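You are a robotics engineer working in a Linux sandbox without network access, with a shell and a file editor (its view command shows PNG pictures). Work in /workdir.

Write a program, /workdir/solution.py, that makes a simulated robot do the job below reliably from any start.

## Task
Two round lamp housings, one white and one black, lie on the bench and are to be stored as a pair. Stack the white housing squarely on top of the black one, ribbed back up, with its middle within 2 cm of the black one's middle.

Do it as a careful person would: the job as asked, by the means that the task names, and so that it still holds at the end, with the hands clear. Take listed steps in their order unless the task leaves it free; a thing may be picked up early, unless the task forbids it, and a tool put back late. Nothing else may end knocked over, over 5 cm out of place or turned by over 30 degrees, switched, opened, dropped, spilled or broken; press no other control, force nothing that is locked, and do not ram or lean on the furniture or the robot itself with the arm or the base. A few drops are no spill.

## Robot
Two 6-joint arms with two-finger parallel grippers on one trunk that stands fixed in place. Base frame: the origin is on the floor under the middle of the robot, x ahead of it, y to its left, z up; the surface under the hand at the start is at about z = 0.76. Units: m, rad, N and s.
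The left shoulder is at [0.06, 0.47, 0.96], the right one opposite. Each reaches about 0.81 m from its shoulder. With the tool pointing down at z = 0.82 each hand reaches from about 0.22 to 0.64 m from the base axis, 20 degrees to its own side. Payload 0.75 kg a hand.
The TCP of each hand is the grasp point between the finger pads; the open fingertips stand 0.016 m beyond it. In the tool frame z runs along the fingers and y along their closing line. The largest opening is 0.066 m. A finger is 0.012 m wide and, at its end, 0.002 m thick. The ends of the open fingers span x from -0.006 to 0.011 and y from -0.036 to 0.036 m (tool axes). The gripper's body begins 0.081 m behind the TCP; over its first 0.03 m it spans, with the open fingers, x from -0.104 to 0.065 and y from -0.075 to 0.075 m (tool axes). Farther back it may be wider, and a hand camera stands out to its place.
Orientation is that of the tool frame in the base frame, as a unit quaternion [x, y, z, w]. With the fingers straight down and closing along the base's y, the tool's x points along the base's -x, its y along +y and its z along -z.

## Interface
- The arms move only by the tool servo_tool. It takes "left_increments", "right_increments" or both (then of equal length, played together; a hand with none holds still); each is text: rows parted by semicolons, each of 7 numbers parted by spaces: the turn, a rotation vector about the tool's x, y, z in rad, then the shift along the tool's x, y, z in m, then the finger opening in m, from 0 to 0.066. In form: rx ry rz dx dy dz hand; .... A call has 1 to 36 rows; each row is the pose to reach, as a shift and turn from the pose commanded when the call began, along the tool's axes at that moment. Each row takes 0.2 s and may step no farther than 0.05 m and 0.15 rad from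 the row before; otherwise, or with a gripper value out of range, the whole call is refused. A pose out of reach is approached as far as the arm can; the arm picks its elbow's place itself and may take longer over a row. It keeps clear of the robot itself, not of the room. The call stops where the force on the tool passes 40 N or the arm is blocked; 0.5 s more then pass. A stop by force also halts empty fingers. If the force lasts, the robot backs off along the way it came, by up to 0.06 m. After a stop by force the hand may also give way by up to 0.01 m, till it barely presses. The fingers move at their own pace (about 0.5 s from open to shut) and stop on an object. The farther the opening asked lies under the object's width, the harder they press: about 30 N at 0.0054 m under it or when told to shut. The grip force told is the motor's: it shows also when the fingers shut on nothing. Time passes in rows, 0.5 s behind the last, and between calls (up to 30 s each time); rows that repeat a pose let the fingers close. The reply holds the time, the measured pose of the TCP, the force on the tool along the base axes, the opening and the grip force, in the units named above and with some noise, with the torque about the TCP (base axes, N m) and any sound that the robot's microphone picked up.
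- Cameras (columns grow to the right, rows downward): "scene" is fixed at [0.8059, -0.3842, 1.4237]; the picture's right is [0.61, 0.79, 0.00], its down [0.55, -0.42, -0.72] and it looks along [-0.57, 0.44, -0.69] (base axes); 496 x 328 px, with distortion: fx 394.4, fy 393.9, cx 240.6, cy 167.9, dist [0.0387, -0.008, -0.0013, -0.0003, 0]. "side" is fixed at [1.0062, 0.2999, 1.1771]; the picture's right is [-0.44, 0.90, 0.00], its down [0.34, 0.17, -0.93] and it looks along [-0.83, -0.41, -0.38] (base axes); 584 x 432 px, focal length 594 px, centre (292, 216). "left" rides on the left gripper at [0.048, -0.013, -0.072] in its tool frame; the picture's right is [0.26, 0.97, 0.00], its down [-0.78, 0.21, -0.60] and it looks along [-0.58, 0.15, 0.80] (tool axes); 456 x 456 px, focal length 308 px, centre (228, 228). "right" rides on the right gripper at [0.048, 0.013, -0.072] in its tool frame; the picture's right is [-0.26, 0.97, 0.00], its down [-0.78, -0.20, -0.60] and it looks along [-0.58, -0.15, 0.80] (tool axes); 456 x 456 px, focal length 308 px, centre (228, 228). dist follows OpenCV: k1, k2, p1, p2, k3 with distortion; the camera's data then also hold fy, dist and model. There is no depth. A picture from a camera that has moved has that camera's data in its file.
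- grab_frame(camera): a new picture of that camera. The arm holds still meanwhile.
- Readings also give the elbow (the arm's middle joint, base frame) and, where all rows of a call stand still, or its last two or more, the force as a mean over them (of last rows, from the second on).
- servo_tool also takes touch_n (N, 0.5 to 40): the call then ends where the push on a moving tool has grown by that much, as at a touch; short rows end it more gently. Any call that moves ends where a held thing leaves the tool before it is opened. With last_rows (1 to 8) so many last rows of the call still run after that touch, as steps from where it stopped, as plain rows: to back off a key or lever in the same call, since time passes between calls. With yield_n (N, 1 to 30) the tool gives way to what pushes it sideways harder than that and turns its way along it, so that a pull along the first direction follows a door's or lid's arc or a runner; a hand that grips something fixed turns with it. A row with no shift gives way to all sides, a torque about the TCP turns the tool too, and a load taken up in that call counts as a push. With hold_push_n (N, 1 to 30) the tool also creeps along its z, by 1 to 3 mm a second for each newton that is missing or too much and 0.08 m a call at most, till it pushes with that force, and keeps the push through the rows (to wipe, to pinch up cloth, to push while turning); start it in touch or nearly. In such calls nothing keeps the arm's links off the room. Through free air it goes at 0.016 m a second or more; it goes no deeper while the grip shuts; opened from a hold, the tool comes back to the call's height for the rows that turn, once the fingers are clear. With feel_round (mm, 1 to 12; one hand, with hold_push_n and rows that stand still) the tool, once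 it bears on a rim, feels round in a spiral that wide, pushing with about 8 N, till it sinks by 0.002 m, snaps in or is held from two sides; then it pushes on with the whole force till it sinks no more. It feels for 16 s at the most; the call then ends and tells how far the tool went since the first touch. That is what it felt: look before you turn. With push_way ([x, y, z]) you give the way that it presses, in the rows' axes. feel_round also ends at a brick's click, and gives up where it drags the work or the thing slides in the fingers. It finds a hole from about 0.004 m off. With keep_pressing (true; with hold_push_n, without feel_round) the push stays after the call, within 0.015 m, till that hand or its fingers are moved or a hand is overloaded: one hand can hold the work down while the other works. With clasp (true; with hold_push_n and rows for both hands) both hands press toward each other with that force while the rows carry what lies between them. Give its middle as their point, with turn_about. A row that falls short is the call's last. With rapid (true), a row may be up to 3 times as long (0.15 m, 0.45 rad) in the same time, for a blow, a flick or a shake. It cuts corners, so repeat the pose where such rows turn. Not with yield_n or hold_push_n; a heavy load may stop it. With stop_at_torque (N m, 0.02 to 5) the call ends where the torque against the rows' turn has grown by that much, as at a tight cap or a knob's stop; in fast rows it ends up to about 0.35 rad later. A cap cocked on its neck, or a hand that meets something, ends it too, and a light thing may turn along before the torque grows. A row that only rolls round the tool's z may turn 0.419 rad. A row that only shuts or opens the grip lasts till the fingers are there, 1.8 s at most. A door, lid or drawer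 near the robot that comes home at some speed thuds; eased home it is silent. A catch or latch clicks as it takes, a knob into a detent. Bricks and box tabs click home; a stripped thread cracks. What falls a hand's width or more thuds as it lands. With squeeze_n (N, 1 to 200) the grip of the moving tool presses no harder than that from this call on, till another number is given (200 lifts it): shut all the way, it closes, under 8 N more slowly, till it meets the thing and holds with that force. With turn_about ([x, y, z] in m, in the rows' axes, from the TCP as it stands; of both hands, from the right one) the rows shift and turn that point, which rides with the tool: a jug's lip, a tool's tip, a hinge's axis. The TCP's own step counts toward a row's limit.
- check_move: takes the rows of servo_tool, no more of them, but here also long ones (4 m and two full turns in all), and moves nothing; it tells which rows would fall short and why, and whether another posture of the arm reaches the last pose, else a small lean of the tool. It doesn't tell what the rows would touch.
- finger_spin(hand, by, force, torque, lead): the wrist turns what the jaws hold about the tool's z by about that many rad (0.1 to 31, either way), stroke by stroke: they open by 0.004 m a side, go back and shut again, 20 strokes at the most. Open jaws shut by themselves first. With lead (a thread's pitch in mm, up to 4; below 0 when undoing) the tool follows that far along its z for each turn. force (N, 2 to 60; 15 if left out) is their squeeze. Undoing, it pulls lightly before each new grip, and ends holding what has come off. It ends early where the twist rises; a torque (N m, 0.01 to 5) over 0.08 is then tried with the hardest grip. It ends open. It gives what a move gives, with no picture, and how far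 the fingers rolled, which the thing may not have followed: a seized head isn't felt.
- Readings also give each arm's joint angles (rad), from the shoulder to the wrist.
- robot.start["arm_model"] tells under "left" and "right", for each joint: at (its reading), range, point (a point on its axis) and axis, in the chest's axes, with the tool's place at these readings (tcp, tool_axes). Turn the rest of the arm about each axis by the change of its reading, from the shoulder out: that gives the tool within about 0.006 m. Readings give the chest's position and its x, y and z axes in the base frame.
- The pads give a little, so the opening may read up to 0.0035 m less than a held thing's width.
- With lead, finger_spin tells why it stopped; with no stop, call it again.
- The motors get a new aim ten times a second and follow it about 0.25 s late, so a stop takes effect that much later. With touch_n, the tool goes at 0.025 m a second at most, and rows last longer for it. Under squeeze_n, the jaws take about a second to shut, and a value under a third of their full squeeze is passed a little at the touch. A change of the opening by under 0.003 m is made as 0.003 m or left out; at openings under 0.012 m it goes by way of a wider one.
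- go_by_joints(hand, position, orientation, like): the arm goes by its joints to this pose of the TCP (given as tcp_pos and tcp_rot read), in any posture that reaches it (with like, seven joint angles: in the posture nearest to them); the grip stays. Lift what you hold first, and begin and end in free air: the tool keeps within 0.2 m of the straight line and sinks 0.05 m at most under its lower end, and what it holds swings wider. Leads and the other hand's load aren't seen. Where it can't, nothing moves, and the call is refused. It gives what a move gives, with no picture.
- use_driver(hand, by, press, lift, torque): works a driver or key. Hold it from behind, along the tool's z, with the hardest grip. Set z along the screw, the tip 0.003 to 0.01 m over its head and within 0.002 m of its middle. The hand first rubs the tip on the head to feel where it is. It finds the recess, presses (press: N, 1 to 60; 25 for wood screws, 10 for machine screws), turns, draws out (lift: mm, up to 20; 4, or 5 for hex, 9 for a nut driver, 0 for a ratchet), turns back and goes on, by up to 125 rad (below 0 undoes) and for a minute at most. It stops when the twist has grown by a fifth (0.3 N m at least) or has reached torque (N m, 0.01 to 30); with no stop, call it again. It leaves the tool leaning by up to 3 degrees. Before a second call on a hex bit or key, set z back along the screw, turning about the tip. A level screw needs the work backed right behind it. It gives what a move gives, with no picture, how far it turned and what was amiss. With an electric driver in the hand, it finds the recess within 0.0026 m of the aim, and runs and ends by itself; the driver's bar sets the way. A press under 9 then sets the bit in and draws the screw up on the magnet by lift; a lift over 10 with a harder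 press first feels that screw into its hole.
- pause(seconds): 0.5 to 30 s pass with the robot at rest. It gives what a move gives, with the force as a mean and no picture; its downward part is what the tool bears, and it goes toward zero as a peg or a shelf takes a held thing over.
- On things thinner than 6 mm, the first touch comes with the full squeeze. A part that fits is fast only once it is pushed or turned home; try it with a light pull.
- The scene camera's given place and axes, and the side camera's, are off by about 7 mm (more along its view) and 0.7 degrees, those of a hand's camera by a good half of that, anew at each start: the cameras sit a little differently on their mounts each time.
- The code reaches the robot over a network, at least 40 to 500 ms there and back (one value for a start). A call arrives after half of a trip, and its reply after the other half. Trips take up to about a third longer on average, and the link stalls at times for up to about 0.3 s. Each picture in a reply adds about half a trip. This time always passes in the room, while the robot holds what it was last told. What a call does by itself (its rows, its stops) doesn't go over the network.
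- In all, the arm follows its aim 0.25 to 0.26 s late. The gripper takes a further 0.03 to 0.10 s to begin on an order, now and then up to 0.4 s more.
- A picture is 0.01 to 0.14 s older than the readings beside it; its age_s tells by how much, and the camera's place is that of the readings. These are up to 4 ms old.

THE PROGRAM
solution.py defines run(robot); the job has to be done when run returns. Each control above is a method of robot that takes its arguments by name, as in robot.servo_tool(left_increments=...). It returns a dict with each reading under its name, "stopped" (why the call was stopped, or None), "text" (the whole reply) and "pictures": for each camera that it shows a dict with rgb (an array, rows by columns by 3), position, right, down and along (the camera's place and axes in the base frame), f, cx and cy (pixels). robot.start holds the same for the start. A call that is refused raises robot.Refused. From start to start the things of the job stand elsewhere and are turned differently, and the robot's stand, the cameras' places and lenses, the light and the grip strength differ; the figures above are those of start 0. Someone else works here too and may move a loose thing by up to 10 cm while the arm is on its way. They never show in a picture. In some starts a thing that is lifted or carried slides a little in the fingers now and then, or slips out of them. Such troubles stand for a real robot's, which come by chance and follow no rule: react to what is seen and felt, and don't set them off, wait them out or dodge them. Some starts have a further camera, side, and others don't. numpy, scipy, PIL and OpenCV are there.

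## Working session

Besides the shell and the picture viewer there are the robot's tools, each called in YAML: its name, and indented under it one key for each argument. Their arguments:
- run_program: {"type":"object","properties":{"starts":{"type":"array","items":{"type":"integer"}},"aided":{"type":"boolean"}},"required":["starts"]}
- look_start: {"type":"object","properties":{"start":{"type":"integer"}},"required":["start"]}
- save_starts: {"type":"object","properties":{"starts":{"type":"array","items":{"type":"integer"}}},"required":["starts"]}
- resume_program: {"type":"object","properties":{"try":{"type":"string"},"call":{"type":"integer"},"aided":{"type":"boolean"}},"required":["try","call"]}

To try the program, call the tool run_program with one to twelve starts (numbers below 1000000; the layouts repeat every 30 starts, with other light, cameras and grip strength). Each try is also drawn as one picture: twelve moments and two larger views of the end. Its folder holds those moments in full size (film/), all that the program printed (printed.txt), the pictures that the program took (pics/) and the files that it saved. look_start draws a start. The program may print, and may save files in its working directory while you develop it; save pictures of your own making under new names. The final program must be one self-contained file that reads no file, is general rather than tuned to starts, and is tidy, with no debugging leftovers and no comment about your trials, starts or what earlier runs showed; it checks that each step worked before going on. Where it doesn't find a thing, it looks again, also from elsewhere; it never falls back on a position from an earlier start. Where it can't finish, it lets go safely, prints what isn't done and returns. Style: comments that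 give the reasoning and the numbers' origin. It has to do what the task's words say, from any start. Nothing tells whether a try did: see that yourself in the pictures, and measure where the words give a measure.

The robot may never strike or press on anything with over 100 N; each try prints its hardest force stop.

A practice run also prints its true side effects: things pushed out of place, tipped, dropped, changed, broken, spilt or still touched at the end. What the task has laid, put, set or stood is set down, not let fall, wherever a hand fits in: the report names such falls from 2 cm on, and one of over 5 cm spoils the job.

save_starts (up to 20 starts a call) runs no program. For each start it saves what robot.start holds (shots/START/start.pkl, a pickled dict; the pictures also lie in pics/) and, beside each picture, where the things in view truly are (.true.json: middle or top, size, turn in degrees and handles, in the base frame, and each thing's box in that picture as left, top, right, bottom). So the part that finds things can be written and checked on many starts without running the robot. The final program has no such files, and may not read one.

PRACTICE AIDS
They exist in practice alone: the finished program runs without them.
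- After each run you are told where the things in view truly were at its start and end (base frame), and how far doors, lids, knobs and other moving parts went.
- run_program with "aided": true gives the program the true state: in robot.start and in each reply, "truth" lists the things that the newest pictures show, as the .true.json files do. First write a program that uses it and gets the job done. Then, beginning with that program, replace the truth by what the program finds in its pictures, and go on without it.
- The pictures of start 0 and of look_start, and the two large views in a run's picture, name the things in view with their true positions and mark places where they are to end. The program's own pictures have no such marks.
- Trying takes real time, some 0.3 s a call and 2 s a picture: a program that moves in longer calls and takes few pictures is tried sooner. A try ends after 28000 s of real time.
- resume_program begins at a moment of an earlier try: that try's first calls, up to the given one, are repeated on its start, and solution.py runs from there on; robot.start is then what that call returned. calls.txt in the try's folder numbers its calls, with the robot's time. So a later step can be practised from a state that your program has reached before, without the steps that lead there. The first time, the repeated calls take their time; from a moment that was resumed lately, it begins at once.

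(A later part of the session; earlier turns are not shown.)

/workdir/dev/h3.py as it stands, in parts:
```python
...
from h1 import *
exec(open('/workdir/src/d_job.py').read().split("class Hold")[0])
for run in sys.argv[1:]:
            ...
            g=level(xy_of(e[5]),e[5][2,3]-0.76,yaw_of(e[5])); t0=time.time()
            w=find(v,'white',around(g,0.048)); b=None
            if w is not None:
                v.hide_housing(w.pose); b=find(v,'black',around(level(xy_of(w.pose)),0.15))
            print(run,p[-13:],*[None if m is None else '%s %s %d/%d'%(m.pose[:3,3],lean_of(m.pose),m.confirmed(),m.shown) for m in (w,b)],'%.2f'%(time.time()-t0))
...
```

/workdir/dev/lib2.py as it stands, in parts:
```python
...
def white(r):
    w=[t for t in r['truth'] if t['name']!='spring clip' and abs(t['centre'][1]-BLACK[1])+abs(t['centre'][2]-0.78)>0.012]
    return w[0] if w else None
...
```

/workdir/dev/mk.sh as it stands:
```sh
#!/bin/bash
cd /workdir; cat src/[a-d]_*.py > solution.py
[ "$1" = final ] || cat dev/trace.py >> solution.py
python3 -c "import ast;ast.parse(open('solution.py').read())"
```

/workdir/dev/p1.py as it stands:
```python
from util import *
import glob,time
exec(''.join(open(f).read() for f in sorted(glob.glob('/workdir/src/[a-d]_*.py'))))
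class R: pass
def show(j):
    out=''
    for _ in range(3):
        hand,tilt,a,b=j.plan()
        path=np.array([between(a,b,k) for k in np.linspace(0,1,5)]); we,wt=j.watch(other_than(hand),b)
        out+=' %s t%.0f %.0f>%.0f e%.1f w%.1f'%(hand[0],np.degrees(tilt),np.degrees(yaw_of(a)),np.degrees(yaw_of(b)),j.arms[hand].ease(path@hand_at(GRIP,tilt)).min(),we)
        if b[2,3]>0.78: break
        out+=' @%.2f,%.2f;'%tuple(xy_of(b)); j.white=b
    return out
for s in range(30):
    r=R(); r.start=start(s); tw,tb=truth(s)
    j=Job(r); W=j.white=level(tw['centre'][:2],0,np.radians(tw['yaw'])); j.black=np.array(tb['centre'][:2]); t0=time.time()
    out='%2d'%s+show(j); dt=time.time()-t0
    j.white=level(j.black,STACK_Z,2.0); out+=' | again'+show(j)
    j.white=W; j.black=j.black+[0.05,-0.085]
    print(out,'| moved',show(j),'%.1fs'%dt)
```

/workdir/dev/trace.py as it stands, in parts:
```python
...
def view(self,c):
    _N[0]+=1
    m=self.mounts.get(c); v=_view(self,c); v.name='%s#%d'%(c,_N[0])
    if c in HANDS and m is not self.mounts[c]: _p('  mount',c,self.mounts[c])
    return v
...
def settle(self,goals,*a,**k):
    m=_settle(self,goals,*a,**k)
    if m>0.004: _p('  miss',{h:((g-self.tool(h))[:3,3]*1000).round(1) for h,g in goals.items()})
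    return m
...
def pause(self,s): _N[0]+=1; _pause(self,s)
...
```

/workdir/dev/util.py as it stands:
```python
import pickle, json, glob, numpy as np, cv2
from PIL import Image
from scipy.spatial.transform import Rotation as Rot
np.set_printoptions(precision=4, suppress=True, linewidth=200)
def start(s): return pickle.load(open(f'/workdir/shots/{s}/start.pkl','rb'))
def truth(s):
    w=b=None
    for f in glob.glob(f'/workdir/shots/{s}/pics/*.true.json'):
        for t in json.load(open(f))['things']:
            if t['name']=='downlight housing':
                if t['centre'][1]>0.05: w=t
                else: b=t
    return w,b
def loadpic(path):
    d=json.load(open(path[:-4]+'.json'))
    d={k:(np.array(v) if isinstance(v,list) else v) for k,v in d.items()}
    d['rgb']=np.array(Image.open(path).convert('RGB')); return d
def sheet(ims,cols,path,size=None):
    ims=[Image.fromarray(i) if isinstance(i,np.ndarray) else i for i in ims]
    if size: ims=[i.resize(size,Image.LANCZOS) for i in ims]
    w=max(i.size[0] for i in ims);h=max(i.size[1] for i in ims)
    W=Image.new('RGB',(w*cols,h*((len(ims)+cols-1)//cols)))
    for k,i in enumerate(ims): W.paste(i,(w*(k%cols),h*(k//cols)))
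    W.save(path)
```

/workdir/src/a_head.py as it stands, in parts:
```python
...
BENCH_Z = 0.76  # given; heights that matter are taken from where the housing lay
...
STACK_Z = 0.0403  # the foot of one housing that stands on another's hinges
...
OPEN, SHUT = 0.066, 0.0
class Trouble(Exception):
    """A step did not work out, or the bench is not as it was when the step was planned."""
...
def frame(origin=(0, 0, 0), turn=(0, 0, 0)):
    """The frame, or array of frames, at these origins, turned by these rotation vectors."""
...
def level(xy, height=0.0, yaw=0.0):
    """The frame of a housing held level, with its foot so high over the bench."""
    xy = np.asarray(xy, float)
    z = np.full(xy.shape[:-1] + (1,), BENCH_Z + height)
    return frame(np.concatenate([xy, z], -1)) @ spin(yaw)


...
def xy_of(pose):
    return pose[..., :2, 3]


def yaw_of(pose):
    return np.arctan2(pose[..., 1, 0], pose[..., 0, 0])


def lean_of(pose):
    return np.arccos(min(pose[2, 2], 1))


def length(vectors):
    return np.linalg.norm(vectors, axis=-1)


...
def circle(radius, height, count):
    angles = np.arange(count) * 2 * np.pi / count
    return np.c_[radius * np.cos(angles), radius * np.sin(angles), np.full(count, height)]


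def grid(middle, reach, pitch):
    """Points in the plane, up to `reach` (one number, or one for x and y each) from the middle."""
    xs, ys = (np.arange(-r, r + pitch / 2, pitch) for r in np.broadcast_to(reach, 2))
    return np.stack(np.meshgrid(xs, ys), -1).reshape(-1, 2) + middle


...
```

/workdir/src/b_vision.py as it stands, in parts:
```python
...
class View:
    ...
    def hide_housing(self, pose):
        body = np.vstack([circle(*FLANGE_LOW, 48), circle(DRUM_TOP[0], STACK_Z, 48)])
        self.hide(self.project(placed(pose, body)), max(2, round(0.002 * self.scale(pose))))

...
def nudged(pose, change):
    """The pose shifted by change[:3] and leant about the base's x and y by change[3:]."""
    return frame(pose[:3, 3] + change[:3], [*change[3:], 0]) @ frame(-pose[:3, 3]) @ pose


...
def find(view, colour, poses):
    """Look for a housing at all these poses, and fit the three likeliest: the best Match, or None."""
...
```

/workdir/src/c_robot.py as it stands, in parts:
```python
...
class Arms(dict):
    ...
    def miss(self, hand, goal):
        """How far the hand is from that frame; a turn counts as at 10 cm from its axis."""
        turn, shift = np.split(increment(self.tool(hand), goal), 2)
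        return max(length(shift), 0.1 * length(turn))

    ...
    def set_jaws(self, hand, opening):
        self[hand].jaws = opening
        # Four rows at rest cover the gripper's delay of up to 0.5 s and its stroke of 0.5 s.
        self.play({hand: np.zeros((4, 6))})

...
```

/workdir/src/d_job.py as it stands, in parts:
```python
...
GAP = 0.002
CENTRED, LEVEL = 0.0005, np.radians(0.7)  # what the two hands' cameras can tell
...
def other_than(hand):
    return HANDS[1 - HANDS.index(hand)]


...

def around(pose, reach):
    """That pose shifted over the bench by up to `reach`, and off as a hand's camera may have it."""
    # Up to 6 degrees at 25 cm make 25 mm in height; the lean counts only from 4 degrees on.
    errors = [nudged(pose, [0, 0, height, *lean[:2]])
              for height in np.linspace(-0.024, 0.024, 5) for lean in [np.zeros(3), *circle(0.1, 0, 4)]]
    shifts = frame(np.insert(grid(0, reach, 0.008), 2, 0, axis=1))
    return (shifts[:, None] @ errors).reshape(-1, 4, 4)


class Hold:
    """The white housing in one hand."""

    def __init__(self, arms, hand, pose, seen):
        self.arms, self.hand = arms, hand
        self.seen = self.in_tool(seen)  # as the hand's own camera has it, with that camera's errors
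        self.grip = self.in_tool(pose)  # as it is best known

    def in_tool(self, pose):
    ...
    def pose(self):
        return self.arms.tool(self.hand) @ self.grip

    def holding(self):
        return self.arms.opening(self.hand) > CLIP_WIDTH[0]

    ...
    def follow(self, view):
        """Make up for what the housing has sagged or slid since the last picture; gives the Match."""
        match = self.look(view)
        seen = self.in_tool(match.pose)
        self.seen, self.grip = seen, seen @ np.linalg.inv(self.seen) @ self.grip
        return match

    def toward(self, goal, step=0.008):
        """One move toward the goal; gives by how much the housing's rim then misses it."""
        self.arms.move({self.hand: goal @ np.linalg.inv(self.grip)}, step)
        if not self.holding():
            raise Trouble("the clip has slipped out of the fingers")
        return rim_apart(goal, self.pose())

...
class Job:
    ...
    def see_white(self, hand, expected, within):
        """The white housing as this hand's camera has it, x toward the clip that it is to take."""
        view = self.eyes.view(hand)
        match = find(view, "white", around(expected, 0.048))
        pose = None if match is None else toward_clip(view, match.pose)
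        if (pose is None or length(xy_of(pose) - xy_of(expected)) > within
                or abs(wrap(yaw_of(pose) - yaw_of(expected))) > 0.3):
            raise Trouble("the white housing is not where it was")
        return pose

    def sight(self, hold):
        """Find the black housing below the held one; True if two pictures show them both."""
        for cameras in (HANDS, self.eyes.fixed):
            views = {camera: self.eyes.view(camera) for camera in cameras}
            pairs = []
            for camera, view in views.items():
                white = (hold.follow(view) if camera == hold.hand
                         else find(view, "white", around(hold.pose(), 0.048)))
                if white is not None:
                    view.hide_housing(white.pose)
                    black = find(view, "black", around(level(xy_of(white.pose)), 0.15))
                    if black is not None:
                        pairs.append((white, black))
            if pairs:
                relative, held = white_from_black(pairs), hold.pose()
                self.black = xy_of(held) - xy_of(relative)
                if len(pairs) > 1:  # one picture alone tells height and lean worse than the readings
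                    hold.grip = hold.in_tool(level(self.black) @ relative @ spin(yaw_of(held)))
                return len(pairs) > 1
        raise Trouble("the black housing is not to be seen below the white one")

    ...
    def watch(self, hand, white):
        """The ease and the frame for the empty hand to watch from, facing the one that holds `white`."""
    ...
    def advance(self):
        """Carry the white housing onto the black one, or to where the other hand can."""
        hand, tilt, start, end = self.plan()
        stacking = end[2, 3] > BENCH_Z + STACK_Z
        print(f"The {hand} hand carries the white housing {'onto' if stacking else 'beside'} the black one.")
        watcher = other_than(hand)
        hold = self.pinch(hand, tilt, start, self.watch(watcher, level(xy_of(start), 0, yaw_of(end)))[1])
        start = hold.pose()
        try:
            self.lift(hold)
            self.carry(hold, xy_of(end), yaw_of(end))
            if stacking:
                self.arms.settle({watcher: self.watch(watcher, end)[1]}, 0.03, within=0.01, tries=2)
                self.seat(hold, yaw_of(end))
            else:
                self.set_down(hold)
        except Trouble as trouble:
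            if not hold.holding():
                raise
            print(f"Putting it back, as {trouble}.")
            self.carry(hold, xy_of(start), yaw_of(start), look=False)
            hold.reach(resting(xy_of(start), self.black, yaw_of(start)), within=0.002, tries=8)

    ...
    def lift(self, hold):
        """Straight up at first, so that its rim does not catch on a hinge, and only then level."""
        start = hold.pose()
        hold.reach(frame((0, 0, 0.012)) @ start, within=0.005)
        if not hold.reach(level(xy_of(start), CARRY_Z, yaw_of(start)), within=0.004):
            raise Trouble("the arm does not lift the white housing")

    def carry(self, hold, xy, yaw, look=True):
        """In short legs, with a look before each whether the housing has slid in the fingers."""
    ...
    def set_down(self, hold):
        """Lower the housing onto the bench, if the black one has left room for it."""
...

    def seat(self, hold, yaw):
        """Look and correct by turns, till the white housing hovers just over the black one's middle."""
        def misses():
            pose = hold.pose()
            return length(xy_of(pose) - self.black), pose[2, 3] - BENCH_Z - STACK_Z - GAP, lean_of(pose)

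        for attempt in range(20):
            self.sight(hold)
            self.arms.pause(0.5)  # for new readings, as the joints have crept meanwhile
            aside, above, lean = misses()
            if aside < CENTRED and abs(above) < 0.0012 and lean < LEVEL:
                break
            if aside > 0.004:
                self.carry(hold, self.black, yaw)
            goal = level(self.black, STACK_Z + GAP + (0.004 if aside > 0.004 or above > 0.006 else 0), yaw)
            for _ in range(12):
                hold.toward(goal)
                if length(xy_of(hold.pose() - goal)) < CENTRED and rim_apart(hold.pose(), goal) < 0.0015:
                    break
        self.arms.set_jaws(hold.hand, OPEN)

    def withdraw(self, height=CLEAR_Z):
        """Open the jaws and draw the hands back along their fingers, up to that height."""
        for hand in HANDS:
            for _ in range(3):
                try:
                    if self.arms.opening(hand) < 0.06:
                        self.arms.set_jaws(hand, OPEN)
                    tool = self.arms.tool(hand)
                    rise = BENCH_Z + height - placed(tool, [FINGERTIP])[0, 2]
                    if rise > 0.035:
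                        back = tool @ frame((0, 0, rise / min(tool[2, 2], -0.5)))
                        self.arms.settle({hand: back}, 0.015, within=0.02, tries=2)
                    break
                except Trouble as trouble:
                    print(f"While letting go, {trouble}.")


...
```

```bash
cd /workdir && python3 - <<'EOF'
p='src/d_job.py'
s=open(p).read()
old=s[s.index("def around(pose, reach):"):s.index("class Hold:")]
new='''def around(poses, reach):
    """That pose, or these, shifted in their own plane by up to `reach` each way."""
    shifts = frame(np.insert(grid(0, reach, 0.008), 2, 0, axis=1))
    return (poses[..., None, :, :] @ shifts).reshape(-1, 4, 4)


def misread(pose):
    """Where a hand's camera may see a housing at that pose: it is 6 degrees off, 25 mm at 25 cm."""
    leans = [(0, 0), *circle(0.1, 0, 4)[:, :2]]
    return around(np.array([nudged(pose, [0, 0, height, *lean])
                            for height in np.linspace(-0.024, 0.024, 5) for lean in leans]), 0.048)


'''
s=s.replace(old,new)
s=s.replace('''match = find(view, "white", around(expected, 0.048))''','''match = find(view, "white", misread(expected))''')
s=s.replace('''                white = (hold.follow(view) if camera == hold.hand
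                         else find(view, "white", around(hold.pose(), 0.048)))
                if white is not None:
                    view.hide_housing(white.pose)
                    black = find(view, "black", around(level(xy_of(white.pose)), 0.15))
''','''                white = (hold.follow(view) if camera == hold.hand
                         else find(view, "white", misread(hold.pose())))
                if white is not None:
                    view.hide_housing(white.pose)
                    # The bench as this camera has it, going by how it has the white housing.
                    bench = white.pose @ np.linalg.inv(hold.pose()) @ level(xy_of(hold.pose()))
                    black = find(view, "black", around(bench, 0.15))
''')
open(p,'w').write(s)
EOF
cd dev; sed -i 's/around(g,0.048)/misread(g)/g; s/around(level(xy_of(w.pose)),0.15)/around(w.pose@np.linalg.inv(g)@level(xy_of(g)),0.15)/' h3.py;  python3 h3.py 017_start4 017_start6 015_start28
```

```text
017_start4 063_right.png [0.4408 0.0382 0.8041] [5.6 5.5] 104/106 [ 0.4515 -0.1823  0.7592] [0.1 2.5] 92/99 0.29
017_start4 /122_left.png [ 0.4858 -0.1782  0.835 ] [-7.9  0.5] 44/55 [ 0.4738 -0.1816  0.7802] [-5.7  0.9] 56/56 0.28
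017_start4 /141_left.png [ 0.4742 -0.1796  0.8281] [-8.6  0.9] 55/57 [ 0.4735 -0.1816  0.7801] [-5.4  0.9] 57/57 0.24
017_start4 /158_left.png [ 0.4738 -0.1805  0.8247] [-8.5 -0.1] 54/58 [ 0.4736 -0.182   0.78  ] [-5.3  1. ] 56/56 0.24
017_start4 /175_left.png [ 0.475  -0.1779  0.8228] [-6.2  0.8] 58/60 [ 0.4735 -0.1821  0.7801] [-5.3  0.9] 53/55 0.22
017_start4 /189_left.png [ 0.4741 -0.1798  0.823 ] [-6.5 -0.3] 56/58 [ 0.4734 -0.1822  0.7803] [-5.5  0.9] 54/56 0.23
017_start4 /197_left.png [ 0.4738 -0.1785  0.8229] [-6.5  0.7] 58/58 [ 0.4735 -0.1822  0.7804] [-5.5  0.8] 52/54 0.22
017_start6 046_right.png [ 0.4013 -0.0579  0.8215] [2.7 2.6] 55/62 [ 0.3977 -0.065   0.7653] [1.6 1.4] 53/56 0.24
017_start6 057_right.png [ 0.3994 -0.066   0.8116] [1.9 1.6] 53/63 [ 0.3977 -0.0652  0.7663] [2.1 1.7] 51/54 0.24
017_start6 066_right.png [ 0.3991 -0.0666  0.8085] [1.8 2. ] 56/67 [ 0.3976 -0.0651  0.7666] [2.5 1.7] 50/53 0.24
017_start6 072_right.png [ 0.3994 -0.0672  0.8086] [2.  1.7] 57/67 [ 0.3977 -0.0653  0.7659] [1.7 1.5] 50/53 0.23
017_start6 077_right.png [ 0.3993 -0.0671  0.8087] [1.7 1.8] 58/68 [ 0.3977 -0.065   0.7666] [2.2 1.7] 50/53 0.24
015_start28 044_right.png [0.4174 0.003  0.8161] [3.2 3.6] 78/91 [ 0.4107 -0.2273  0.762 ] [0.2 1. ] 95/106 0.19
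015_start28 /093_left.png [ 0.4091 -0.231   0.8112] [-2.6 -4.9] 71/72 [ 0.4117 -0.2326  0.7588] [ 0.8 -3.8] 52/54 0.24
015_start28 /100_left.png [ 0.4092 -0.2347  0.8046] [-0.8 -4.3] 72/73 [ 0.412  -0.2329  0.7585] [ 0.7 -3.7] 51/54 0.21
015_start28 /112_left.png [ 0.4103 -0.2337  0.8006] [-0.1 -4.4] 74/75 [ 0.4119 -0.2327  0.7593] [ 0.2 -4. ] 50/54 0.19
015_start28 /120_left.png [ 0.4095 -0.2337  0.7999] [-0.2 -4.1] 74/75 [ 0.412  -0.2328  0.7589] [ 0.4 -4.1] 51/53 0.21
```

```bash
cd /workdir && python3 - <<'EOF'
p='src/d_job.py'
s=open(p).read()
old=s[s.index("        try:\n            self.lift(hold)"):s.index("        except Trouble as trouble:\n            if not hold.holding()")]
new='''        try:
            self.lift(hold)
            if stacking:
                self.bring_over(hold, yaw_of(end))
                self.seat(hold, yaw_of(end))
            else:
                self.carry(hold, xy_of(end), yaw_of(end))
                self.set_down(hold)
'''
s=s.replace(old,new)
old=s[s.index("    def seat(self, hold, yaw):"):s.index("    def withdraw(self")]
new='''    def bring_over(self, hold, yaw):
        """Carry it over the black one. The other hand makes way for it, then closes in to watch."""
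        def post_watcher():
            watcher = other_than(hold.hand)
            post = self.watch(watcher, level(xy_of(hold.pose()), 0, yaw))[1]
            if self.arms.miss(watcher, post) > 0.02:
                self.arms.settle({watcher: post}, 0.03, within=0.01, tries=2)

        post_watcher()
        self.carry(hold, self.black, yaw)
        post_watcher()

    def seat(self, hold, yaw):
        """Look and correct by turns till it hovers just over the black one's middle, and let go."""
        # The joints move by jerks of about a millimetre, so it takes some tries to hit the middle.
        # With each look the limits widen a little, lest an arm that sticks badly try for ever.
        for leeway in np.linspace(1, 3, 16):
            seen_twice = self.sight(hold)
            self.arms.pause(0.5)  # for new readings, as the joints have crept meanwhile
            pose = hold.pose()
            aside, above = length(xy_of(pose) - self.black), pose[2, 3] - BENCH_Z - STACK_Z - GAP
            if (max(aside / CENTRED, abs(above) / 0.0012, lean_of(pose) / LEVEL) < leeway
                    and (seen_twice or leeway > 2)):
                self.arms.set_jaws(hold.hand, OPEN)
                return
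            if aside > 0.004:
                self.bring_over(hold, yaw)
            # From afar it stops 4 mm short, as the move itself changes the readings' errors.
            short = 0.004 if aside > 0.004 or above > 0.006 else 0
            goal = level(self.black, STACK_Z + GAP + short, yaw)
            for _ in range(3 if short else 12):
                if hold.toward(goal) < 0.0015 and length(xy_of(hold.pose() - goal)) < CENTRED * leeway:
                    break
        raise Trouble("the white housing does not come to rest over the black one's middle")

'''
s=s.replace(old,new)
open(p,'w').write(s)
EOF
dev/mk.sh; python3 dev/p1.py 2>&1 | head -3 || true; cd dev && python3 p1.py | head -3
```

```text
 0 l t20 140>120 e0.8 w1.0 | again r t25 -65>-70 e1.0 w1.0 | moved  l t15 140>120 e1.0 w1.0 @0.43,-0.03; r t25 -60>-60 e1.0 w0.9 0.4s
 1 l t15 140>140 e1.0 w1.0 | again r t25 -65>-70 e1.0 w1.0 | moved  l t15 140>120 e1.0 w1.0 @0.40,0.03; r t25 -60>-60 e1.0 w1.0 0.4s
 2 l t15 140>140 e0.9 w1.0 | again r t25 -65>-70 e1.0 w1.0 | moved  l t45 140>90 e1.0 w1.0 0.4s
 0 l t20 140>120 e0.8 w1.0 | again r t25 -65>-70 e1.0 w1.0 | moved  l t15 140>120 e1.0 w1.0 @0.43,-0.03; r t25 -60>-60 e1.0 w0.9 0.5s
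 1 l t15 140>140 e1.0 w1.0 | again r t25 -65>-70 e1.0 w1.0 | moved  l t15 140>120 e1.0 w1.0 @0.40,0.03; r t25 -60>-60 e1.0 w1.0 0.5s
 2 l t15 140>140 e0.9 w1.0 | again r t25 -65>-70 e1.0 w1.0 | moved  l t45 140>90 e1.0 w1.0 0.5s
```

run_program:
  starts: [3]
  aided: true

```text
start 3: the program ran to its end; ended at 94 s after 60 calls; force stops 0; side effects: none; picture: runs/018_start3/film.png
truly, at the start (base frame, m): downlight housing middle [0.518, 0.222, 0.781], turned 140.0 degrees; downlight housing middle [0.464, -0.082, 0.78], turned -59.0 degrees; spring clip middle [0.458, 0.273, 0.785], turned to -0.0 degrees (shut 0.0, open 145.0); spring clip middle [0.423, -0.014, 0.783], turned to -0.0 degrees (shut 0.0, open 145.0); spring clip middle [0.505, -0.15, 0.783], turned to -0.0 degrees (shut 0.0, open 145.0); spring clip middle [0.579, 0.171, 0.783], turned to -0.0 degrees (shut 0.0, open 145.0)
truly, at the end (base frame, m): downlight housing middle [0.464, -0.082, 0.819], turned 140.0 degrees; downlight housing middle [0.464, -0.082, 0.78], turned -59.0 degrees; spring clip middle [0.403, -0.032, 0.822], turned to -0.0 degrees (shut 0.0, open 145.0); spring clip middle [0.525, -0.133, 0.822], turned to -0.0 degrees (shut 0.0, open 145.0); spring clip middle [0.423, -0.014, 0.783], turned to -0.0 degrees (shut 0.0, open 145.0); spring clip middle [0.505, -0.15, 0.783], turned to -0.0 degrees (shut 0.0, open 145.0)
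truly, parts that move: spring clip turns from 0 (shut) to 145 (open) degrees: -0 at the start, -0 to -0 on the way, -0 at the end; spring clip turns from 0 (shut) to 145 (open) degrees: -0 at the start, -0 to -0 on the way, -0 at the end; spring clip turns from 0 (shut) to 145 (open) degrees: -0 at the start, -0 to -0 on the way, -0 at the end; spring clip turns from 0 (shut) to 145 (open) degrees: -0 at the start, -0 to -0 on the way, -0 at the end; spring clip turns from 0 (shut) to 145 (open) degrees: 0 at the start, 0 to 0 on the way, 0 at the end; spring clip turns from 0 (shut) to 145 (open) degrees: -0 at the start, -0 to -0 on the way, -0 at the end; spring clip turns from 0 (shut) to 145 (open) degrees: 0.4 at the start, 0.4 to 0.4 on the way, 0.4 at the end; spring clip turns from 0 (shut) to 145 (open) degrees: -0 at the start, -0 to -0 on the way, -0 at the end
The left hand carries the white housing onto the black one.
Done: the white housing lies on the black one, 0 mm off its middle and 1 degrees off level.
```

run_program:
  starts: [5,7,8,9,10,11,13,14,15,16,18,19]
  aided: true

```text
start 5: the program ran to its end; ended at 117 s after 85 calls; force stops 0; side effects: none; picture: runs/019_start5/film.png
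truly, at the start (base frame, m): downlight housing middle [0.468, 0.172, 0.781], turned 140.0 degrees; downlight housing middle [0.322, -0.139, 0.78], turned -82.0 degrees; spring clip middle [0.311, -0.061, 0.783], turned to -0.0 degrees (shut 0.0, open 145.0); spring clip middle [0.333, -0.217, 0.783], turned to -0.0 degrees (shut 0.0, open 145.0); spring clip middle [0.408, 0.223, 0.785], turned to -0.0 degrees (shut 0.0, open 145.0); spring clip middle [0.529, 0.121, 0.783], turned to -0.0 degrees (shut 0.0, open 145.0)
truly, at the end (base frame, m): downlight housing middle [0.322, -0.139, 0.819], turned 128.0 degrees; downlight housing middle [0.322, -0.139, 0.78], turned -82.0 degrees; spring clip middle [0.273, -0.076, 0.822], turned to -0.0 degrees (shut 0.0, open 145.0); spring clip middle [0.37, -0.201, 0.822], turned to -0.0 degrees (shut 0.0, open 145.0); spring clip middle [0.311, -0.061, 0.783], turned to -0.0 degrees (shut 0.0, open 145.0); spring clip middle [0.333, -0.217, 0.783], turned to -0.0 degrees (shut 0.0, open 145.0)
truly, parts that move: spring clip turns from 0 (shut) to 145 (open) degrees: -0 at the start, -0 to -0 on the way, -0 at the end; spring clip turns from 0 (shut) to 145 (open) degrees: -0 at the start, -0 to -0 on the way, -0 at the end; spring clip turns from 0 (shut) to 145 (open) degrees: -0 at the start, -0 to -0 on the way, -0 at the end; spring clip turns from 0 (shut) to 145 (open) degrees: -0 at the start, -0 to -0 on the way, -0 at the end; spring clip turns from 0 (shut) to 145 (open) degrees: 0.1 at the start, 0.1 to 0.1 on the way, 0.1 at the end; spring clip turns from 0 (shut) to 145 (open) degrees: -0 at the start, -0 to -0 on the way, -0 at the end; spring clip turns from 0 (shut) to 145 (open) degrees: 1.8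 at the start, 1.8 to 1.8 on the way, 1.8 at the end; spring clip turns from 0 (shut) to 145 (open) degrees: -0 at the start, -0 to -0 on the way, -0 at the end
The left hand carries the white housing onto the black one.
Done: the white housing lies on the black one, 1 mm off its middle and 0 degrees off level.

start 7: the program ran to its end; ended at 152 s after 106 calls; force stops 0; side effects: none; picture: runs/019_start7/film.png
truly, at the start (base frame, m): downlight housing middle [0.568, 0.172, 0.781], turned 140.0 degrees; downlight housing middle [0.472, -0.17, 0.78], turned 39.0 degrees; spring clip middle [0.41, -0.22, 0.783], turned to -0.0 degrees (shut 0.0, open 145.0); spring clip middle [0.534, -0.121, 0.783], turned to -0.0 degrees (shut 0.0, open 145.0)
truly, at the end (base frame, m): downlight housing middle [0.472, -0.17, 0.819], turned 99.0 degrees; downlight housing middle [0.472, -0.17, 0.78], turned 39.0 degrees; spring clip middle [0.484, -0.248, 0.822], turned to -0.0 degrees (shut 0.0, open 145.0); spring clip middle [0.461, -0.092, 0.822], turned to -0.0 degrees (shut 0.0, open 145.0); spring clip middle [0.41, -0.22, 0.783], turned to -0.0 degrees (shut 0.0, open 145.0); spring clip middle [0.534, -0.121, 0.783], turned to -0.0 degrees (shut 0.0, open 145.0); polybag middle [0.475, -0.696, 0.76]
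truly, parts that move: spring clip turns from 0 (shut) to 145 (open) degrees: -0 at the start, -0 to -0 on the way, -0 at the end; spring clip turns from 0 (shut) to 145 (open) degrees: -0 at the start, -0 to -0 on the way, -0 at the end; spring clip turns from 0 (shut) to 145 (open) degrees: -0 at the start, -0 to -0 on the way, -0 at the end; spring clip turns from 0 (shut) to 145 (open) degrees: -0 at the start, -0 to -0 on the way, -0 at the end; spring clip turns from 0 (shut) to 145 (open) degrees: -0 at the start, -0 to -0 on the way, -0 at the end; spring clip turns from 0 (shut) to 145 (open) degrees: -0 at the start, -0 to -0 on the way, -0 at the end; spring clip turns from 0 (shut) to 145 (open) degrees: 1.1 at the start, 1.1 to 1.1 on the way, 1.1 at the end; spring clip turns from 0 (shut) to 145 (open) degrees: -0 at the start, -0 to -0 on the way, -0 at the end
The left hand carries the white housing beside the black one.
The right hand carries the white housing onto the black one.
Done: the white housing lies on the black one, 1 mm off its middle and 1 degrees off level.

start 8: the program ran to its end; ended at 283 s after 193 calls; force stops 0; side effects: housing was dropped, not set down; downlight housing was let fall 7 cm into its place; picture: runs/019_start8/film.png
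truly, at the start (base frame, m): downlight housing middle [0.468, 0.322, 0.781], turned 140.0 degrees; downlight housing middle [0.37, -0.048, 0.78], turned -118.0 degrees; spring clip middle [0.333, -0.118, 0.783], turned to -0.0 degrees (shut 0.0, open 145.0); spring clip middle [0.407, 0.022, 0.783], turned to -0.0 degrees (shut 0.0, open 145.0); spring clip middle [0.408, 0.373, 0.785], turned to -0.0 degrees (shut 0.0, open 145.0); spring clip middle [0.529, 0.271, 0.783], turned to -0.0 degrees (shut 0.0, open 145.0)
truly, at the end (base frame, m): downlight housing middle [0.362, -0.038, 0.819], turned 34.0 degrees; downlight housing middle [0.362, -0.039, 0.78], turned -120.0 degrees; spring clip middle [0.297, -0.082, 0.822], turned to -0.0 degrees (shut 0.0, open 145.0); spring clip middle [0.428, 0.006, 0.822], turned to -0.0 degrees (shut 0.0, open 145.0); spring clip middle [0.322, -0.107, 0.783], turned to -0.0 degrees (shut 0.0, open 145.0); spring clip middle [0.402, 0.03, 0.783], turned to -0.0 degrees (shut 0.0, open 145.0)
truly, parts that move: spring clip turns from 0 (shut) to 145 (open) degrees: -0 at the start, -0 to -0 on the way, -0 at the end; spring clip turns from 0 (shut) to 145 (open) degrees: -0 at the start, -0 to -0 on the way, -0 at the end; spring clip turns from 0 (shut) to 145 (open) degrees: -0 at the start, -0 to -0 on the way, -0 at the end; spring clip turns from 0 (shut) to 145 (open) degrees: -0 at the start, -0 to -0 on the way, -0 at the end; spring clip turns from 0 (shut) to 145 (open) degrees: -0 at the start, -0 to -0 on the way, -0 at the end; spring clip turns from 0 (shut) to 145 (open) degrees: -0 at the start, -0 to -0 on the way, -0 at the end; spring clip turns from 0 (shut) to 145 (open) degrees: -0 at the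 start, -0 to -0 on the way, -0 at the end; spring clip turns from 0 (shut) to 145 (open) degrees: -0 at the start, -0 to -0 on the way, -0 at the end
The left hand carries the white housing onto the black one.
Looking again, as a move did not run to its end: stopped in row 4 (left hand): the held thing left the tool; the commanded pose is now the measured one.
The left hand carries the white housing onto the black one.
Putting it back, as a move did not run to its end: row 1 steps farther than a row can; nothing moved.
Looking again, as a move did not run to its end: row 1 steps farther than a row can; nothing moved.
The right hand carries the white housing onto the black one.
Done: the white housing lies on the black one, 1 mm off its middle and 0 degrees off level.

start 9: the program ran to its end; ended at 240 s after 182 calls; force stops 0; side effects: none; picture: runs/019_start9/film.png
truly, at the start (base frame, m): downlight housing middle [0.468, 0.172, 0.781], turned 140.0 degrees; downlight housing middle [0.347, -0.154, 0.78], turned -71.0 degrees; spring clip middle [0.372, -0.229, 0.783], turned to -0.0 degrees (shut 0.0, open 145.0); spring clip middle [0.322, -0.079, 0.783], turned to -0.0 degrees (shut 0.0, open 145.0); spring clip middle [0.408, 0.223, 0.785], turned to -0.0 degrees (shut 0.0, open 145.0); spring clip middle [0.529, 0.121, 0.783], turned to -0.0 degrees (shut 0.0, open 145.0)
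truly, at the end (base frame, m): downlight housing middle [0.345, -0.146, 0.819], turned 128.0 degrees; downlight housing middle [0.344, -0.146, 0.78], turned -71.0 degrees; spring clip middle [0.295, -0.084, 0.822], turned to -0.0 degrees (shut 0.0, open 145.0); spring clip middle [0.394, -0.208, 0.822], turned to -0.0 degrees (shut 0.0, open 145.0); spring clip middle [0.319, -0.071, 0.783], turned to -0.0 degrees (shut 0.0, open 145.0); spring clip middle [0.369, -0.221, 0.783], turned to -0.0 degrees (shut 0.0, open 145.0); polybag middle [0.375, -0.696, 0.76]
truly, parts that move: spring clip turns from 0 (shut) to 145 (open) degrees: -0 at the start, -0 to -0 on the way, -0 at the end; spring clip turns from 0 (shut) to 145 (open) degrees: -0 at the start, -0 to -0 on the way, -0 at the end; spring clip turns from 0 (shut) to 145 (open) degrees: -0 at the start, -0 to -0 on the way, -0 at the end; spring clip turns from 0 (shut) to 145 (open) degrees: -0 at the start, -0 to -0 on the way, -0 at the end; spring clip turns from 0 (shut) to 145 (open) degrees: 0 at the start, 0 to 0 on the way, 0 at the end; spring clip turns from 0 (shut) to 145 (open) degrees: 0.5 at the start, 0.5 to 0.5 on the way, 0.5 at the end; spring clip turns from 0 (shut) to 145 (open) degrees: -0 at the start, -0 to -0 on the way, -0 at the end; spring clip turns from 0 (shut) to 145 (open) degrees: -0 at the start, -0 to -0 on the way, -0 at the end
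The left hand carries the white housing onto the black one.
The left hand carries the white housing onto the black one.
The left hand carries the white housing onto the black one.
Done: the white housing lies on the black one, 1 mm off its middle and 0 degrees off level.

start 10: the program ran to its end; ended at 125 s after 85 calls; force stops 0; side effects: none; picture: runs/019_start10/film.png
truly, at the start (base frame, m): downlight housing middle [0.518, 0.372, 0.781], turned 140.0 degrees; downlight housing middle [0.352, -0.061, 0.78], turned -156.0 degrees; spring clip middle [0.458, 0.423, 0.785], turned to -0.0 degrees (shut 0.0, open 145.0); spring clip middle [0.279, -0.093, 0.783], turned to -0.0 degrees (shut 0.0, open 145.0); spring clip middle [0.579, 0.321, 0.783], turned to -0.0 degrees (shut 0.0, open 145.0); spring clip middle [0.425, -0.029, 0.783], turned to -0.0 degrees (shut 0.0, open 145.0)
truly, at the end (base frame, m): downlight housing middle [0.353, -0.061, 0.819], turned 141.0 degrees; downlight housing middle [0.352, -0.061, 0.78], turned -156.0 degrees; spring clip middle [0.291, -0.012, 0.822], turned to -0.0 degrees (shut 0.0, open 145.0); spring clip middle [0.415, -0.11, 0.822], turned to -0.0 degrees (shut 0.0, open 145.0); spring clip middle [0.279, -0.093, 0.783], turned to -0.0 degrees (shut 0.0, open 145.0); spring clip middle [0.425, -0.029, 0.783], turned to -0.0 degrees (shut 0.0, open 145.0); polybag middle [0.425, -0.496, 0.76]; polybag middle [0.73, -0.476, 0.76]
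truly, parts that move: spring clip turns from 0 (shut) to 145 (open) degrees: -0 at the start, -0 to -0 on the way, -0 at the end; spring clip turns from 0 (shut) to 145 (open) degrees: -0 at the start, -0 to -0 on the way, -0 at the end; spring clip turns from 0 (shut) to 145 (open) degrees: -0 at the start, -0 to -0 on the way, -0 at the end; spring clip turns from 0 (shut) to 145 (open) degrees: -0 at the start, -0 to -0 on the way, -0 at the end; spring clip turns from 0 (shut) to 145 (open) degrees: 0 at the start, 0 to 0 on the way, 0 at the end; spring clip turns from 0 (shut) to 145 (open) degrees: 0.9 at the start, 0.9 to 0.9 on the way, 0.9 at the end; spring clip turns from 0 (shut) to 145 (open) degrees: -0 at the start, -0 to -0 on the way, -0 at the end; spring clip turns from 0 (shut) to 145 (open) degrees: -0 at the start, -0 to -0 on the way, -0 at the end
The left hand carries the white housing onto the black one.
Done: the white housing lies on the black one, 1 mm off its middle and 0 degrees off level.

start 11: the program ran to its end; ended at 400 s after 289 calls; force stops 0; side effects: none; picture: runs/019_start11/film.png
truly, at the start (base frame, m): downlight housing middle [0.518, 0.172, 0.781], turned 140.0 degrees; downlight housing middle [0.458, -0.191, 0.78], turned -145.0 degrees; spring clip middle [0.393, -0.237, 0.783], turned to -0.0 degrees (shut 0.0, open 145.0); spring clip middle [0.523, -0.146, 0.783], turned to -0.0 degrees (shut 0.0, open 145.0); spring clip middle [0.458, 0.223, 0.785], turned to -0.0 degrees (shut 0.0, open 145.0); spring clip middle [0.579, 0.121, 0.783], turned to -0.0 degrees (shut 0.0, open 145.0)
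truly, at the end (base frame, m): downlight housing middle [0.455, -0.193, 0.819], turned 110.0 degrees; downlight housing middle [0.455, -0.193, 0.78], turned -145.0 degrees; spring clip middle [0.483, -0.268, 0.822], turned to -0.0 degrees (shut 0.0, open 145.0); spring clip middle [0.427, -0.119, 0.822], turned to -0.0 degrees (shut 0.0, open 145.0); spring clip middle [0.39, -0.238, 0.783], turned to -0.0 degrees (shut 0.0, open 145.0); spring clip middle [0.52, -0.148, 0.783], turned to -0.0 degrees (shut 0.0, open 145.0); polybag middle [0.425, -0.696, 0.76]
truly, parts that move: spring clip turns from 0 (shut) to 145 (open) degrees: -0 at the start, -0 to -0 on the way, -0 at the end; spring clip turns from 0 (shut) to 145 (open) degrees: -0 at the start, -0 to -0 on the way, -0 at the end; spring clip turns from 0 (shut) to 145 (open) degrees: -0 at the start, -0 to -0 on the way, -0 at the end; spring clip turns from 0 (shut) to 145 (open) degrees: -0 at the start, -0 to -0 on the way, -0 at the end; spring clip turns from 0 (shut) to 145 (open) degrees: -0 at the start, -0 to -0 on the way, -0 at the end; spring clip turns from 0 (shut) to 145 (open) degrees: -0 at the start, -0 to -0 on the way, -0 at the end; spring clip turns from 0 (shut) to 145 (open) degrees: 1.1 at the start, 1.1 to 1.1 on the way, 1.1 at the end; spring clip turns from 0 (shut) to 145 (open) degrees: -0 at the start, -0 to -0 on the way, -0 at the end
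The left hand carries the white housing beside the black one.
The right hand carries the white housing onto the black one.
The right hand carries the white housing onto the black one.
The right hand carries the white housing onto the black one.
Looking again, as the fingers have missed the clip.
The right hand carries the white housing onto the black one.
The right hand carries the white housing onto the black one.
The right hand carries the white housing onto the black one.
Done: the white housing lies on the black one, 0 mm off its middle and 0 degrees off level.

start 13: the program ran to its end; ended at 86 s after 65 calls; force stops 0; side effects: none; picture: runs/019_start13/film.png
truly, at the start (base frame, m): downlight housing middle [0.568, 0.222, 0.781], turned 140.0 degrees; downlight housing middle [0.446, -0.106, 0.78], turned 98.0 degrees; spring clip middle [0.457, -0.184, 0.783], turned to -0.0 degrees (shut 0.0, open 145.0); spring clip middle [0.435, -0.028, 0.783], turned to -0.0 degrees (shut 0.0, open 145.0)
truly, at the end (base frame, m): downlight housing middle [0.446, -0.106, 0.819], turned 140.0 degrees; downlight housing middle [0.446, -0.106, 0.78], turned 98.0 degrees; spring clip middle [0.385, -0.055, 0.822], turned to -0.0 degrees (shut 0.0, open 145.0); spring clip middle [0.506, -0.158, 0.822], turned to -0.0 degrees (shut 0.0, open 145.0); spring clip middle [0.457, -0.184, 0.783], turned to -0.0 degrees (shut 0.0, open 145.0); spring clip middle [0.435, -0.028, 0.783], turned to -0.0 degrees (shut 0.0, open 145.0)
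truly, parts that move: spring clip turns from 0 (shut) to 145 (open) degrees: -0 at the start, -0 to -0 on the way, -0 at the end; spring clip turns from 0 (shut) to 145 (open) degrees: -0 at the start, -0 to -0 on the way, -0 at the end; spring clip turns from 0 (shut) to 145 (open) degrees: -0 at the start, -0 to -0 on the way, -0 at the end; spring clip turns from 0 (shut) to 145 (open) degrees: -0 at the start, -0 to -0 on the way, -0 at the end; spring clip turns from 0 (shut) to 145 (open) degrees: 0.1 at the start, 0.1 to 0.1 on the way, 0.1 at the end; spring clip turns from 0 (shut) to 145 (open) degrees: -0 at the start, -0 to -0 on the way, -0 at the end; spring clip turns from 0 (shut) to 145 (open) degrees: 1.1 at the start, 1.1 to 1.1 on the way, 1.1 at the end; spring clip turns from 0 (shut) to 145 (open) degrees: -0 at the start, -0 to -0 on the way, -0 at the end
The left hand carries the white housing onto the black one.
Done: the white housing lies on the black one, 1 mm off its middle and 1 degrees off level.

start 14: the program ran to its end; ended at 234 s after 170 calls; force stops 0; side effects: none; picture: runs/019_start14/film.png
truly, at the start (base frame, m): downlight housing middle [0.468, 0.172, 0.781], turned 140.0 degrees; downlight housing middle [0.314, -0.169, 0.78], turned -92.0 degrees; spring clip middle [0.311, -0.248, 0.783], turned to -0.0 degrees (shut 0.0, open 145.0); spring clip middle [0.316, -0.09, 0.783], turned to -0.0 degrees (shut 0.0, open 145.0); spring clip middle [0.408, 0.223, 0.785], turned to -0.0 degrees (shut 0.0, open 145.0); spring clip middle [0.529, 0.121, 0.783], turned to -0.0 degrees (shut 0.0, open 145.0)
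truly, at the end (base frame, m): downlight housing middle [0.313, -0.166, 0.819], turned 122.0 degrees; downlight housing middle [0.313, -0.165, 0.78], turned -92.0 degrees; spring clip middle [0.271, -0.099, 0.822], turned to -0.0 degrees (shut 0.0, open 145.0); spring clip middle [0.355, -0.233, 0.822], turned to -0.0 degrees (shut 0.0, open 145.0); spring clip middle [0.316, -0.086, 0.783], turned to -0.0 degrees (shut 0.0, open 145.0); spring clip middle [0.31, -0.245, 0.783], turned to -0.0 degrees (shut 0.0, open 145.0); polybag middle [0.375, -0.696, 0.76]
truly, parts that move: spring clip turns from 0 (shut) to 145 (open) degrees: -0 at the start, -0 to -0 on the way, -0 at the end; spring clip turns from 0 (shut) to 145 (open) degrees: -0 at the start, -0 to -0 on the way, -0 at the end; spring clip turns from 0 (shut) to 145 (open) degrees: -0 at the start, -0 to -0 on the way, -0 at the end; spring clip turns from 0 (shut) to 145 (open) degrees: -0 at the start, -0 to -0 on the way, -0 at the end; spring clip turns from 0 (shut) to 145 (open) degrees: -0 at the start, -0 to -0 on the way, -0 at the end; spring clip turns from 0 (shut) to 145 (open) degrees: -0 at the start, -0 to -0 on the way, -0 at the end; spring clip turns from 0 (shut) to 145 (open) degrees: 1.3 at the start, 1.3 to 1.3 on the way, 1.3 at the end; spring clip turns from 0 (shut) to 145 (open) degrees: -0 at the start, -0 to -0 on the way, -0 at the end
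The left hand carries the white housing onto the black one.
Looking again, as a move did not run to its end: stopped in row 9 (left hand): the held thing left the tool; the commanded pose is now the measured one.
The left hand carries the white housing onto the black one.
Putting it back, as the arm does not follow.
Looking again, as a move did not run to its end: stopped in row 3 (left hand): the held thing left the tool; the commanded pose is now the measured one.
The left hand carries the white housing onto the black one.
Looking again, as the fingers have missed the clip.
The left hand carries the white housing onto the black one.
Done: the white housing lies on the black one, 0 mm off its middle and 1 degrees off level.

start 15: the program ran to its end; ended at 262 s after 151 calls; force stops 0; side effects: none; picture: runs/019_start15/film.png
truly, at the start (base frame, m): downlight housing middle [0.518, 0.172, 0.781], turned 140.0 degrees; downlight housing middle [0.367, -0.169, 0.78], turned 89.0 degrees; spring clip middle [0.458, 0.223, 0.785], turned to -0.0 degrees (shut 0.0, open 145.0); spring clip middle [0.369, -0.09, 0.783], turned to -0.0 degrees (shut 0.0, open 145.0); spring clip middle [0.365, -0.248, 0.783], turned to -0.0 degrees (shut 0.0, open 145.0); spring clip middle [0.579, 0.121, 0.783], turned to -0.0 degrees (shut 0.0, open 145.0)
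truly, at the end (base frame, m): downlight housing middle [0.367, -0.169, 0.819], turned 127.0 degrees; downlight housing middle [0.367, -0.169, 0.78], turned 89.0 degrees; spring clip middle [0.415, -0.232, 0.822], turned to -0.0 degrees (shut 0.0, open 145.0); spring clip middle [0.32, -0.106, 0.822], turned to -0.0 degrees (shut 0.0, open 145.0); spring clip middle [0.365, -0.248, 0.783], turned to -0.0 degrees (shut 0.0, open 145.0); spring clip middle [0.369, -0.09, 0.783], turned to -0.0 degrees (shut 0.0, open 145.0)
truly, parts that move: spring clip turns from 0 (shut) to 145 (open) degrees: -0 at the start, -0 to -0 on the way, -0 at the end; spring clip turns from 0 (shut) to 145 (open) degrees: -0 at the start, -0 to -0 on the way, -0 at the end; spring clip turns from 0 (shut) to 145 (open) degrees: -0 at the start, -0 to -0 on the way, -0 at the end; spring clip turns from 0 (shut) to 145 (open) degrees: -0 at the start, -0 to -0 on the way, -0 at the end; spring clip turns from 0 (shut) to 145 (open) degrees: -0 at the start, -0 to -0 on the way, -0 at the end; spring clip turns from 0 (shut) to 145 (open) degrees: 0.7 at the start, 0.7 to 0.7 on the way, 0.7 at the end; spring clip turns from 0 (shut) to 145 (open) degrees: -0 at the start, -0 to -0 on the way, -0 at the end; spring clip turns from 0 (shut) to 145 (open) degrees: -0 at the start, -0 to -0 on the way, -0 at the end
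The left hand carries the white housing onto the black one.
Looking again, as a move did not run to its end: stopped in row 7 (left hand): the held thing left the tool; the commanded pose is now the measured one.
The left hand carries the white housing onto the black one.
Looking again, as a move did not run to its end: stopped in row 7 (left hand): the held thing left the tool; the commanded pose is now the measured one.
The left hand carries the white housing beside the black one.
The right hand carries the white housing onto the black one.
Done: the white housing lies on the black one, 1 mm off its middle and 1 degrees off level.

start 16: the program ran to its end; ended at 127 s after 86 calls; force stops 0; side effects: none; picture: runs/019_start16/film.png
truly, at the start (base frame, m): downlight housing middle [0.468, 0.422, 0.781], turned 140.0 degrees; downlight housing middle [0.364, -0.166, 0.78], turned -145.0 degrees; spring clip middle [0.429, -0.12, 0.783], turned to -0.0 degrees (shut 0.0, open 145.0); spring clip middle [0.299, -0.212, 0.783], turned to -0.0 degrees (shut 0.0, open 145.0); spring clip middle [0.408, 0.473, 0.785], turned to -0.0 degrees (shut 0.0, open 145.0); spring clip middle [0.529, 0.371, 0.783], turned to -0.0 degrees (shut 0.0, open 145.0)
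truly, at the end (base frame, m): downlight housing middle [0.364, -0.166, 0.819], turned 83.0 degrees; downlight housing middle [0.364, -0.166, 0.78], turned -145.0 degrees; spring clip middle [0.374, -0.087, 0.822], turned to -0.0 degrees (shut 0.0, open 145.0); spring clip middle [0.354, -0.244, 0.822], turned to -0.0 degrees (shut 0.0, open 145.0); polybag middle [0.375, -0.446, 0.76]; spring clip middle [0.299, -0.212, 0.783], turned to -0.0 degrees (shut 0.0, open 145.0); spring clip middle [0.429, -0.12, 0.783], turned to -0.0 degrees (shut 0.0, open 145.0); check scale middle [0.335, -0.7, 0.769], turned -90.0 degrees; count key middle [0.576, -0.645, 0.818], slid to -0.0 (shut 0.0, open 0.007); polybag middle [0.68, -0.426, 0.76]
truly, parts that move: spring clip turns from 0 (shut) to 145 (open) degrees: -0 at the start, -0 to -0 on the way, -0 at the end; spring clip turns from 0 (shut) to 145 (open) degrees: -0 at the start, -0 to -0 on the way, -0 at the end; spring clip turns from 0 (shut) to 145 (open) degrees: -0 at the start, -0 to -0 on the way, -0 at the end; spring clip turns from 0 (shut) to 145 (open) degrees: -0 at the start, -0 to -0 on the way, -0 at the end; spring clip turns from 0 (shut) to 145 (open) degrees: -0 at the start, -0 to -0 on the way, -0 at the end; spring clip turns from 0 (shut) to 145 (open) degrees: -0 at the start, -0 to -0 on the way, -0 at the end; spring clip turns from 0 (shut) to 145 (open) degrees: -0 at the start, -0 to -0 on the way, -0 at the end; spring clip turns from 0 (shut) to 145 (open) degrees: -0 at the start, -0 to -0 on the way, -0 at the end
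The left hand carries the white housing onto the black one.
Done: the white housing lies on the black one, 0 mm off its middle and 1 degrees off level.

start 18: the program ran to its end; ended at 93 s after 71 calls; force stops 0; side effects: none; picture: runs/019_start18/film.png
truly, at the start (base frame, m): downlight housing middle [0.468, 0.322, 0.781], turned 140.0 degrees; downlight housing middle [0.404, -0.082, 0.78], turned 14.0 degrees; spring clip middle [0.327, -0.101, 0.783], turned to -0.0 degrees (shut 0.0, open 145.0); spring clip middle [0.481, -0.063, 0.783], turned to -0.0 degrees (shut 0.0, open 145.0); spring clip middle [0.408, 0.373, 0.785], turned to -0.0 degrees (shut 0.0, open 145.0); spring clip middle [0.529, 0.271, 0.783], turned to -0.0 degrees (shut 0.0, open 145.0)
truly, at the end (base frame, m): downlight housing middle [0.404, -0.082, 0.819], turned 136.0 degrees; downlight housing middle [0.404, -0.082, 0.78], turned 14.0 degrees; spring clip middle [0.346, -0.027, 0.822], turned to -0.0 degrees (shut 0.0, open 145.0); spring clip middle [0.461, -0.137, 0.822], turned to -0.0 degrees (shut 0.0, open 145.0); spring clip middle [0.327, -0.101, 0.783], turned to -0.0 degrees (shut 0.0, open 145.0); spring clip middle [0.481, -0.063, 0.783], turned to -0.0 degrees (shut 0.0, open 145.0); polybag middle [0.375, -0.546, 0.76]; polybag middle [0.68, -0.526, 0.76]
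truly, parts that move: spring clip turns from 0 (shut) to 145 (open) degrees: -0 at the start, -0 to -0 on the way, -0 at the end; spring clip turns from 0 (shut) to 145 (open) degrees: -0 at the start, -0 to -0 on the way, -0 at the end; spring clip turns from 0 (shut) to 145 (open) degrees: -0 at the start, -0 to 0.1 on the way, 0.1 at the end; spring clip turns from 0 (shut) to 145 (open) degrees: -0 at the start, -0 to -0 on the way, -0 at the end; spring clip turns from 0 (shut) to 145 (open) degrees: -0 at the start, -0 to -0 on the way, -0 at the end; spring clip turns from 0 (shut) to 145 (open) degrees: 0.5 at the start, 0.5 to 0.5 on the way, 0.5 at the end; spring clip turns from 0 (shut) to 145 (open) degrees: -0 at the start, -0 to -0 on the way, -0 at the end; spring clip turns from 0 (shut) to 145 (open) degrees: -0 at the start, -0 to -0 on the way, -0 at the end
The left hand carries the white housing onto the black one.
Done: the white housing lies on the black one, 1 mm off its middle and 1 degrees off level.

start 19: the program ran to its end; ended at 121 s after 93 calls; force stops 0; side effects: none; picture: runs/019_start19/film.png
truly, at the start (base frame, m): downlight housing middle [0.468, 0.222, 0.781], turned 140.0 degrees; downlight housing middle [0.412, -0.098, 0.78], turned -177.0 degrees; spring clip middle [0.408, 0.273, 0.785], turned to -0.0 degrees (shut 0.0, open 145.0); spring clip middle [0.333, -0.103, 0.783], turned to -0.0 degrees (shut 0.0, open 145.0); spring clip middle [0.529, 0.171, 0.783], turned to -0.0 degrees (shut 0.0, open 145.0); spring clip middle [0.491, -0.093, 0.783], turned to -0.0 degrees (shut 0.0, open 145.0)
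truly, at the end (base frame, m): downlight housing middle [0.412, -0.098, 0.819], turned 126.0 degrees; downlight housing middle [0.412, -0.098, 0.78], turned -177.0 degrees; spring clip middle [0.365, -0.034, 0.822], turned to -0.0 degrees (shut 0.0, open 145.0); spring clip middle [0.458, -0.162, 0.822], turned to -0.0 degrees (shut 0.0, open 145.0); spring clip middle [0.333, -0.103, 0.783], turned to -0.0 degrees (shut 0.0, open 145.0); spring clip middle [0.491, -0.093, 0.783], turned to -0.0 degrees (shut 0.0, open 145.0); polybag middle [0.68, -0.626, 0.76]
truly, parts that move: spring clip turns from 0 (shut) to 145 (open) degrees: -0 at the start, -0 to -0 on the way, -0 at the end; spring clip turns from 0 (shut) to 145 (open) degrees: -0 at the start, -0 to -0 on the way, -0 at the end; spring clip turns from 0 (shut) to 145 (open) degrees: -0 at the start, -0 to -0 on the way, -0 at the end; spring clip turns from 0 (shut) to 145 (open) degrees: -0 at the start, -0 to -0 on the way, -0 at the end; spring clip turns from 0 (shut) to 145 (open) degrees: 0.2 at the start, 0.2 to 0.2 on the way, 0.2 at the end; spring clip turns from 0 (shut) to 145 (open) degrees: -0 at the start, -0 to -0 on the way, -0 at the end; spring clip turns from 0 (shut) to 145 (open) degrees: -0 at the start, -0 to -0 on the way, -0 at the end; spring clip turns from 0 (shut) to 145 (open) degrees: -0 at the start, -0 to -0 on the way, -0 at the end
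The left hand carries the white housing onto the black one.
Looking again, as the fingers have missed the clip.
The left hand carries the white housing onto the black one.
Done: the white housing lies on the black one, 1 mm off its middle and 1 degrees off level.
```

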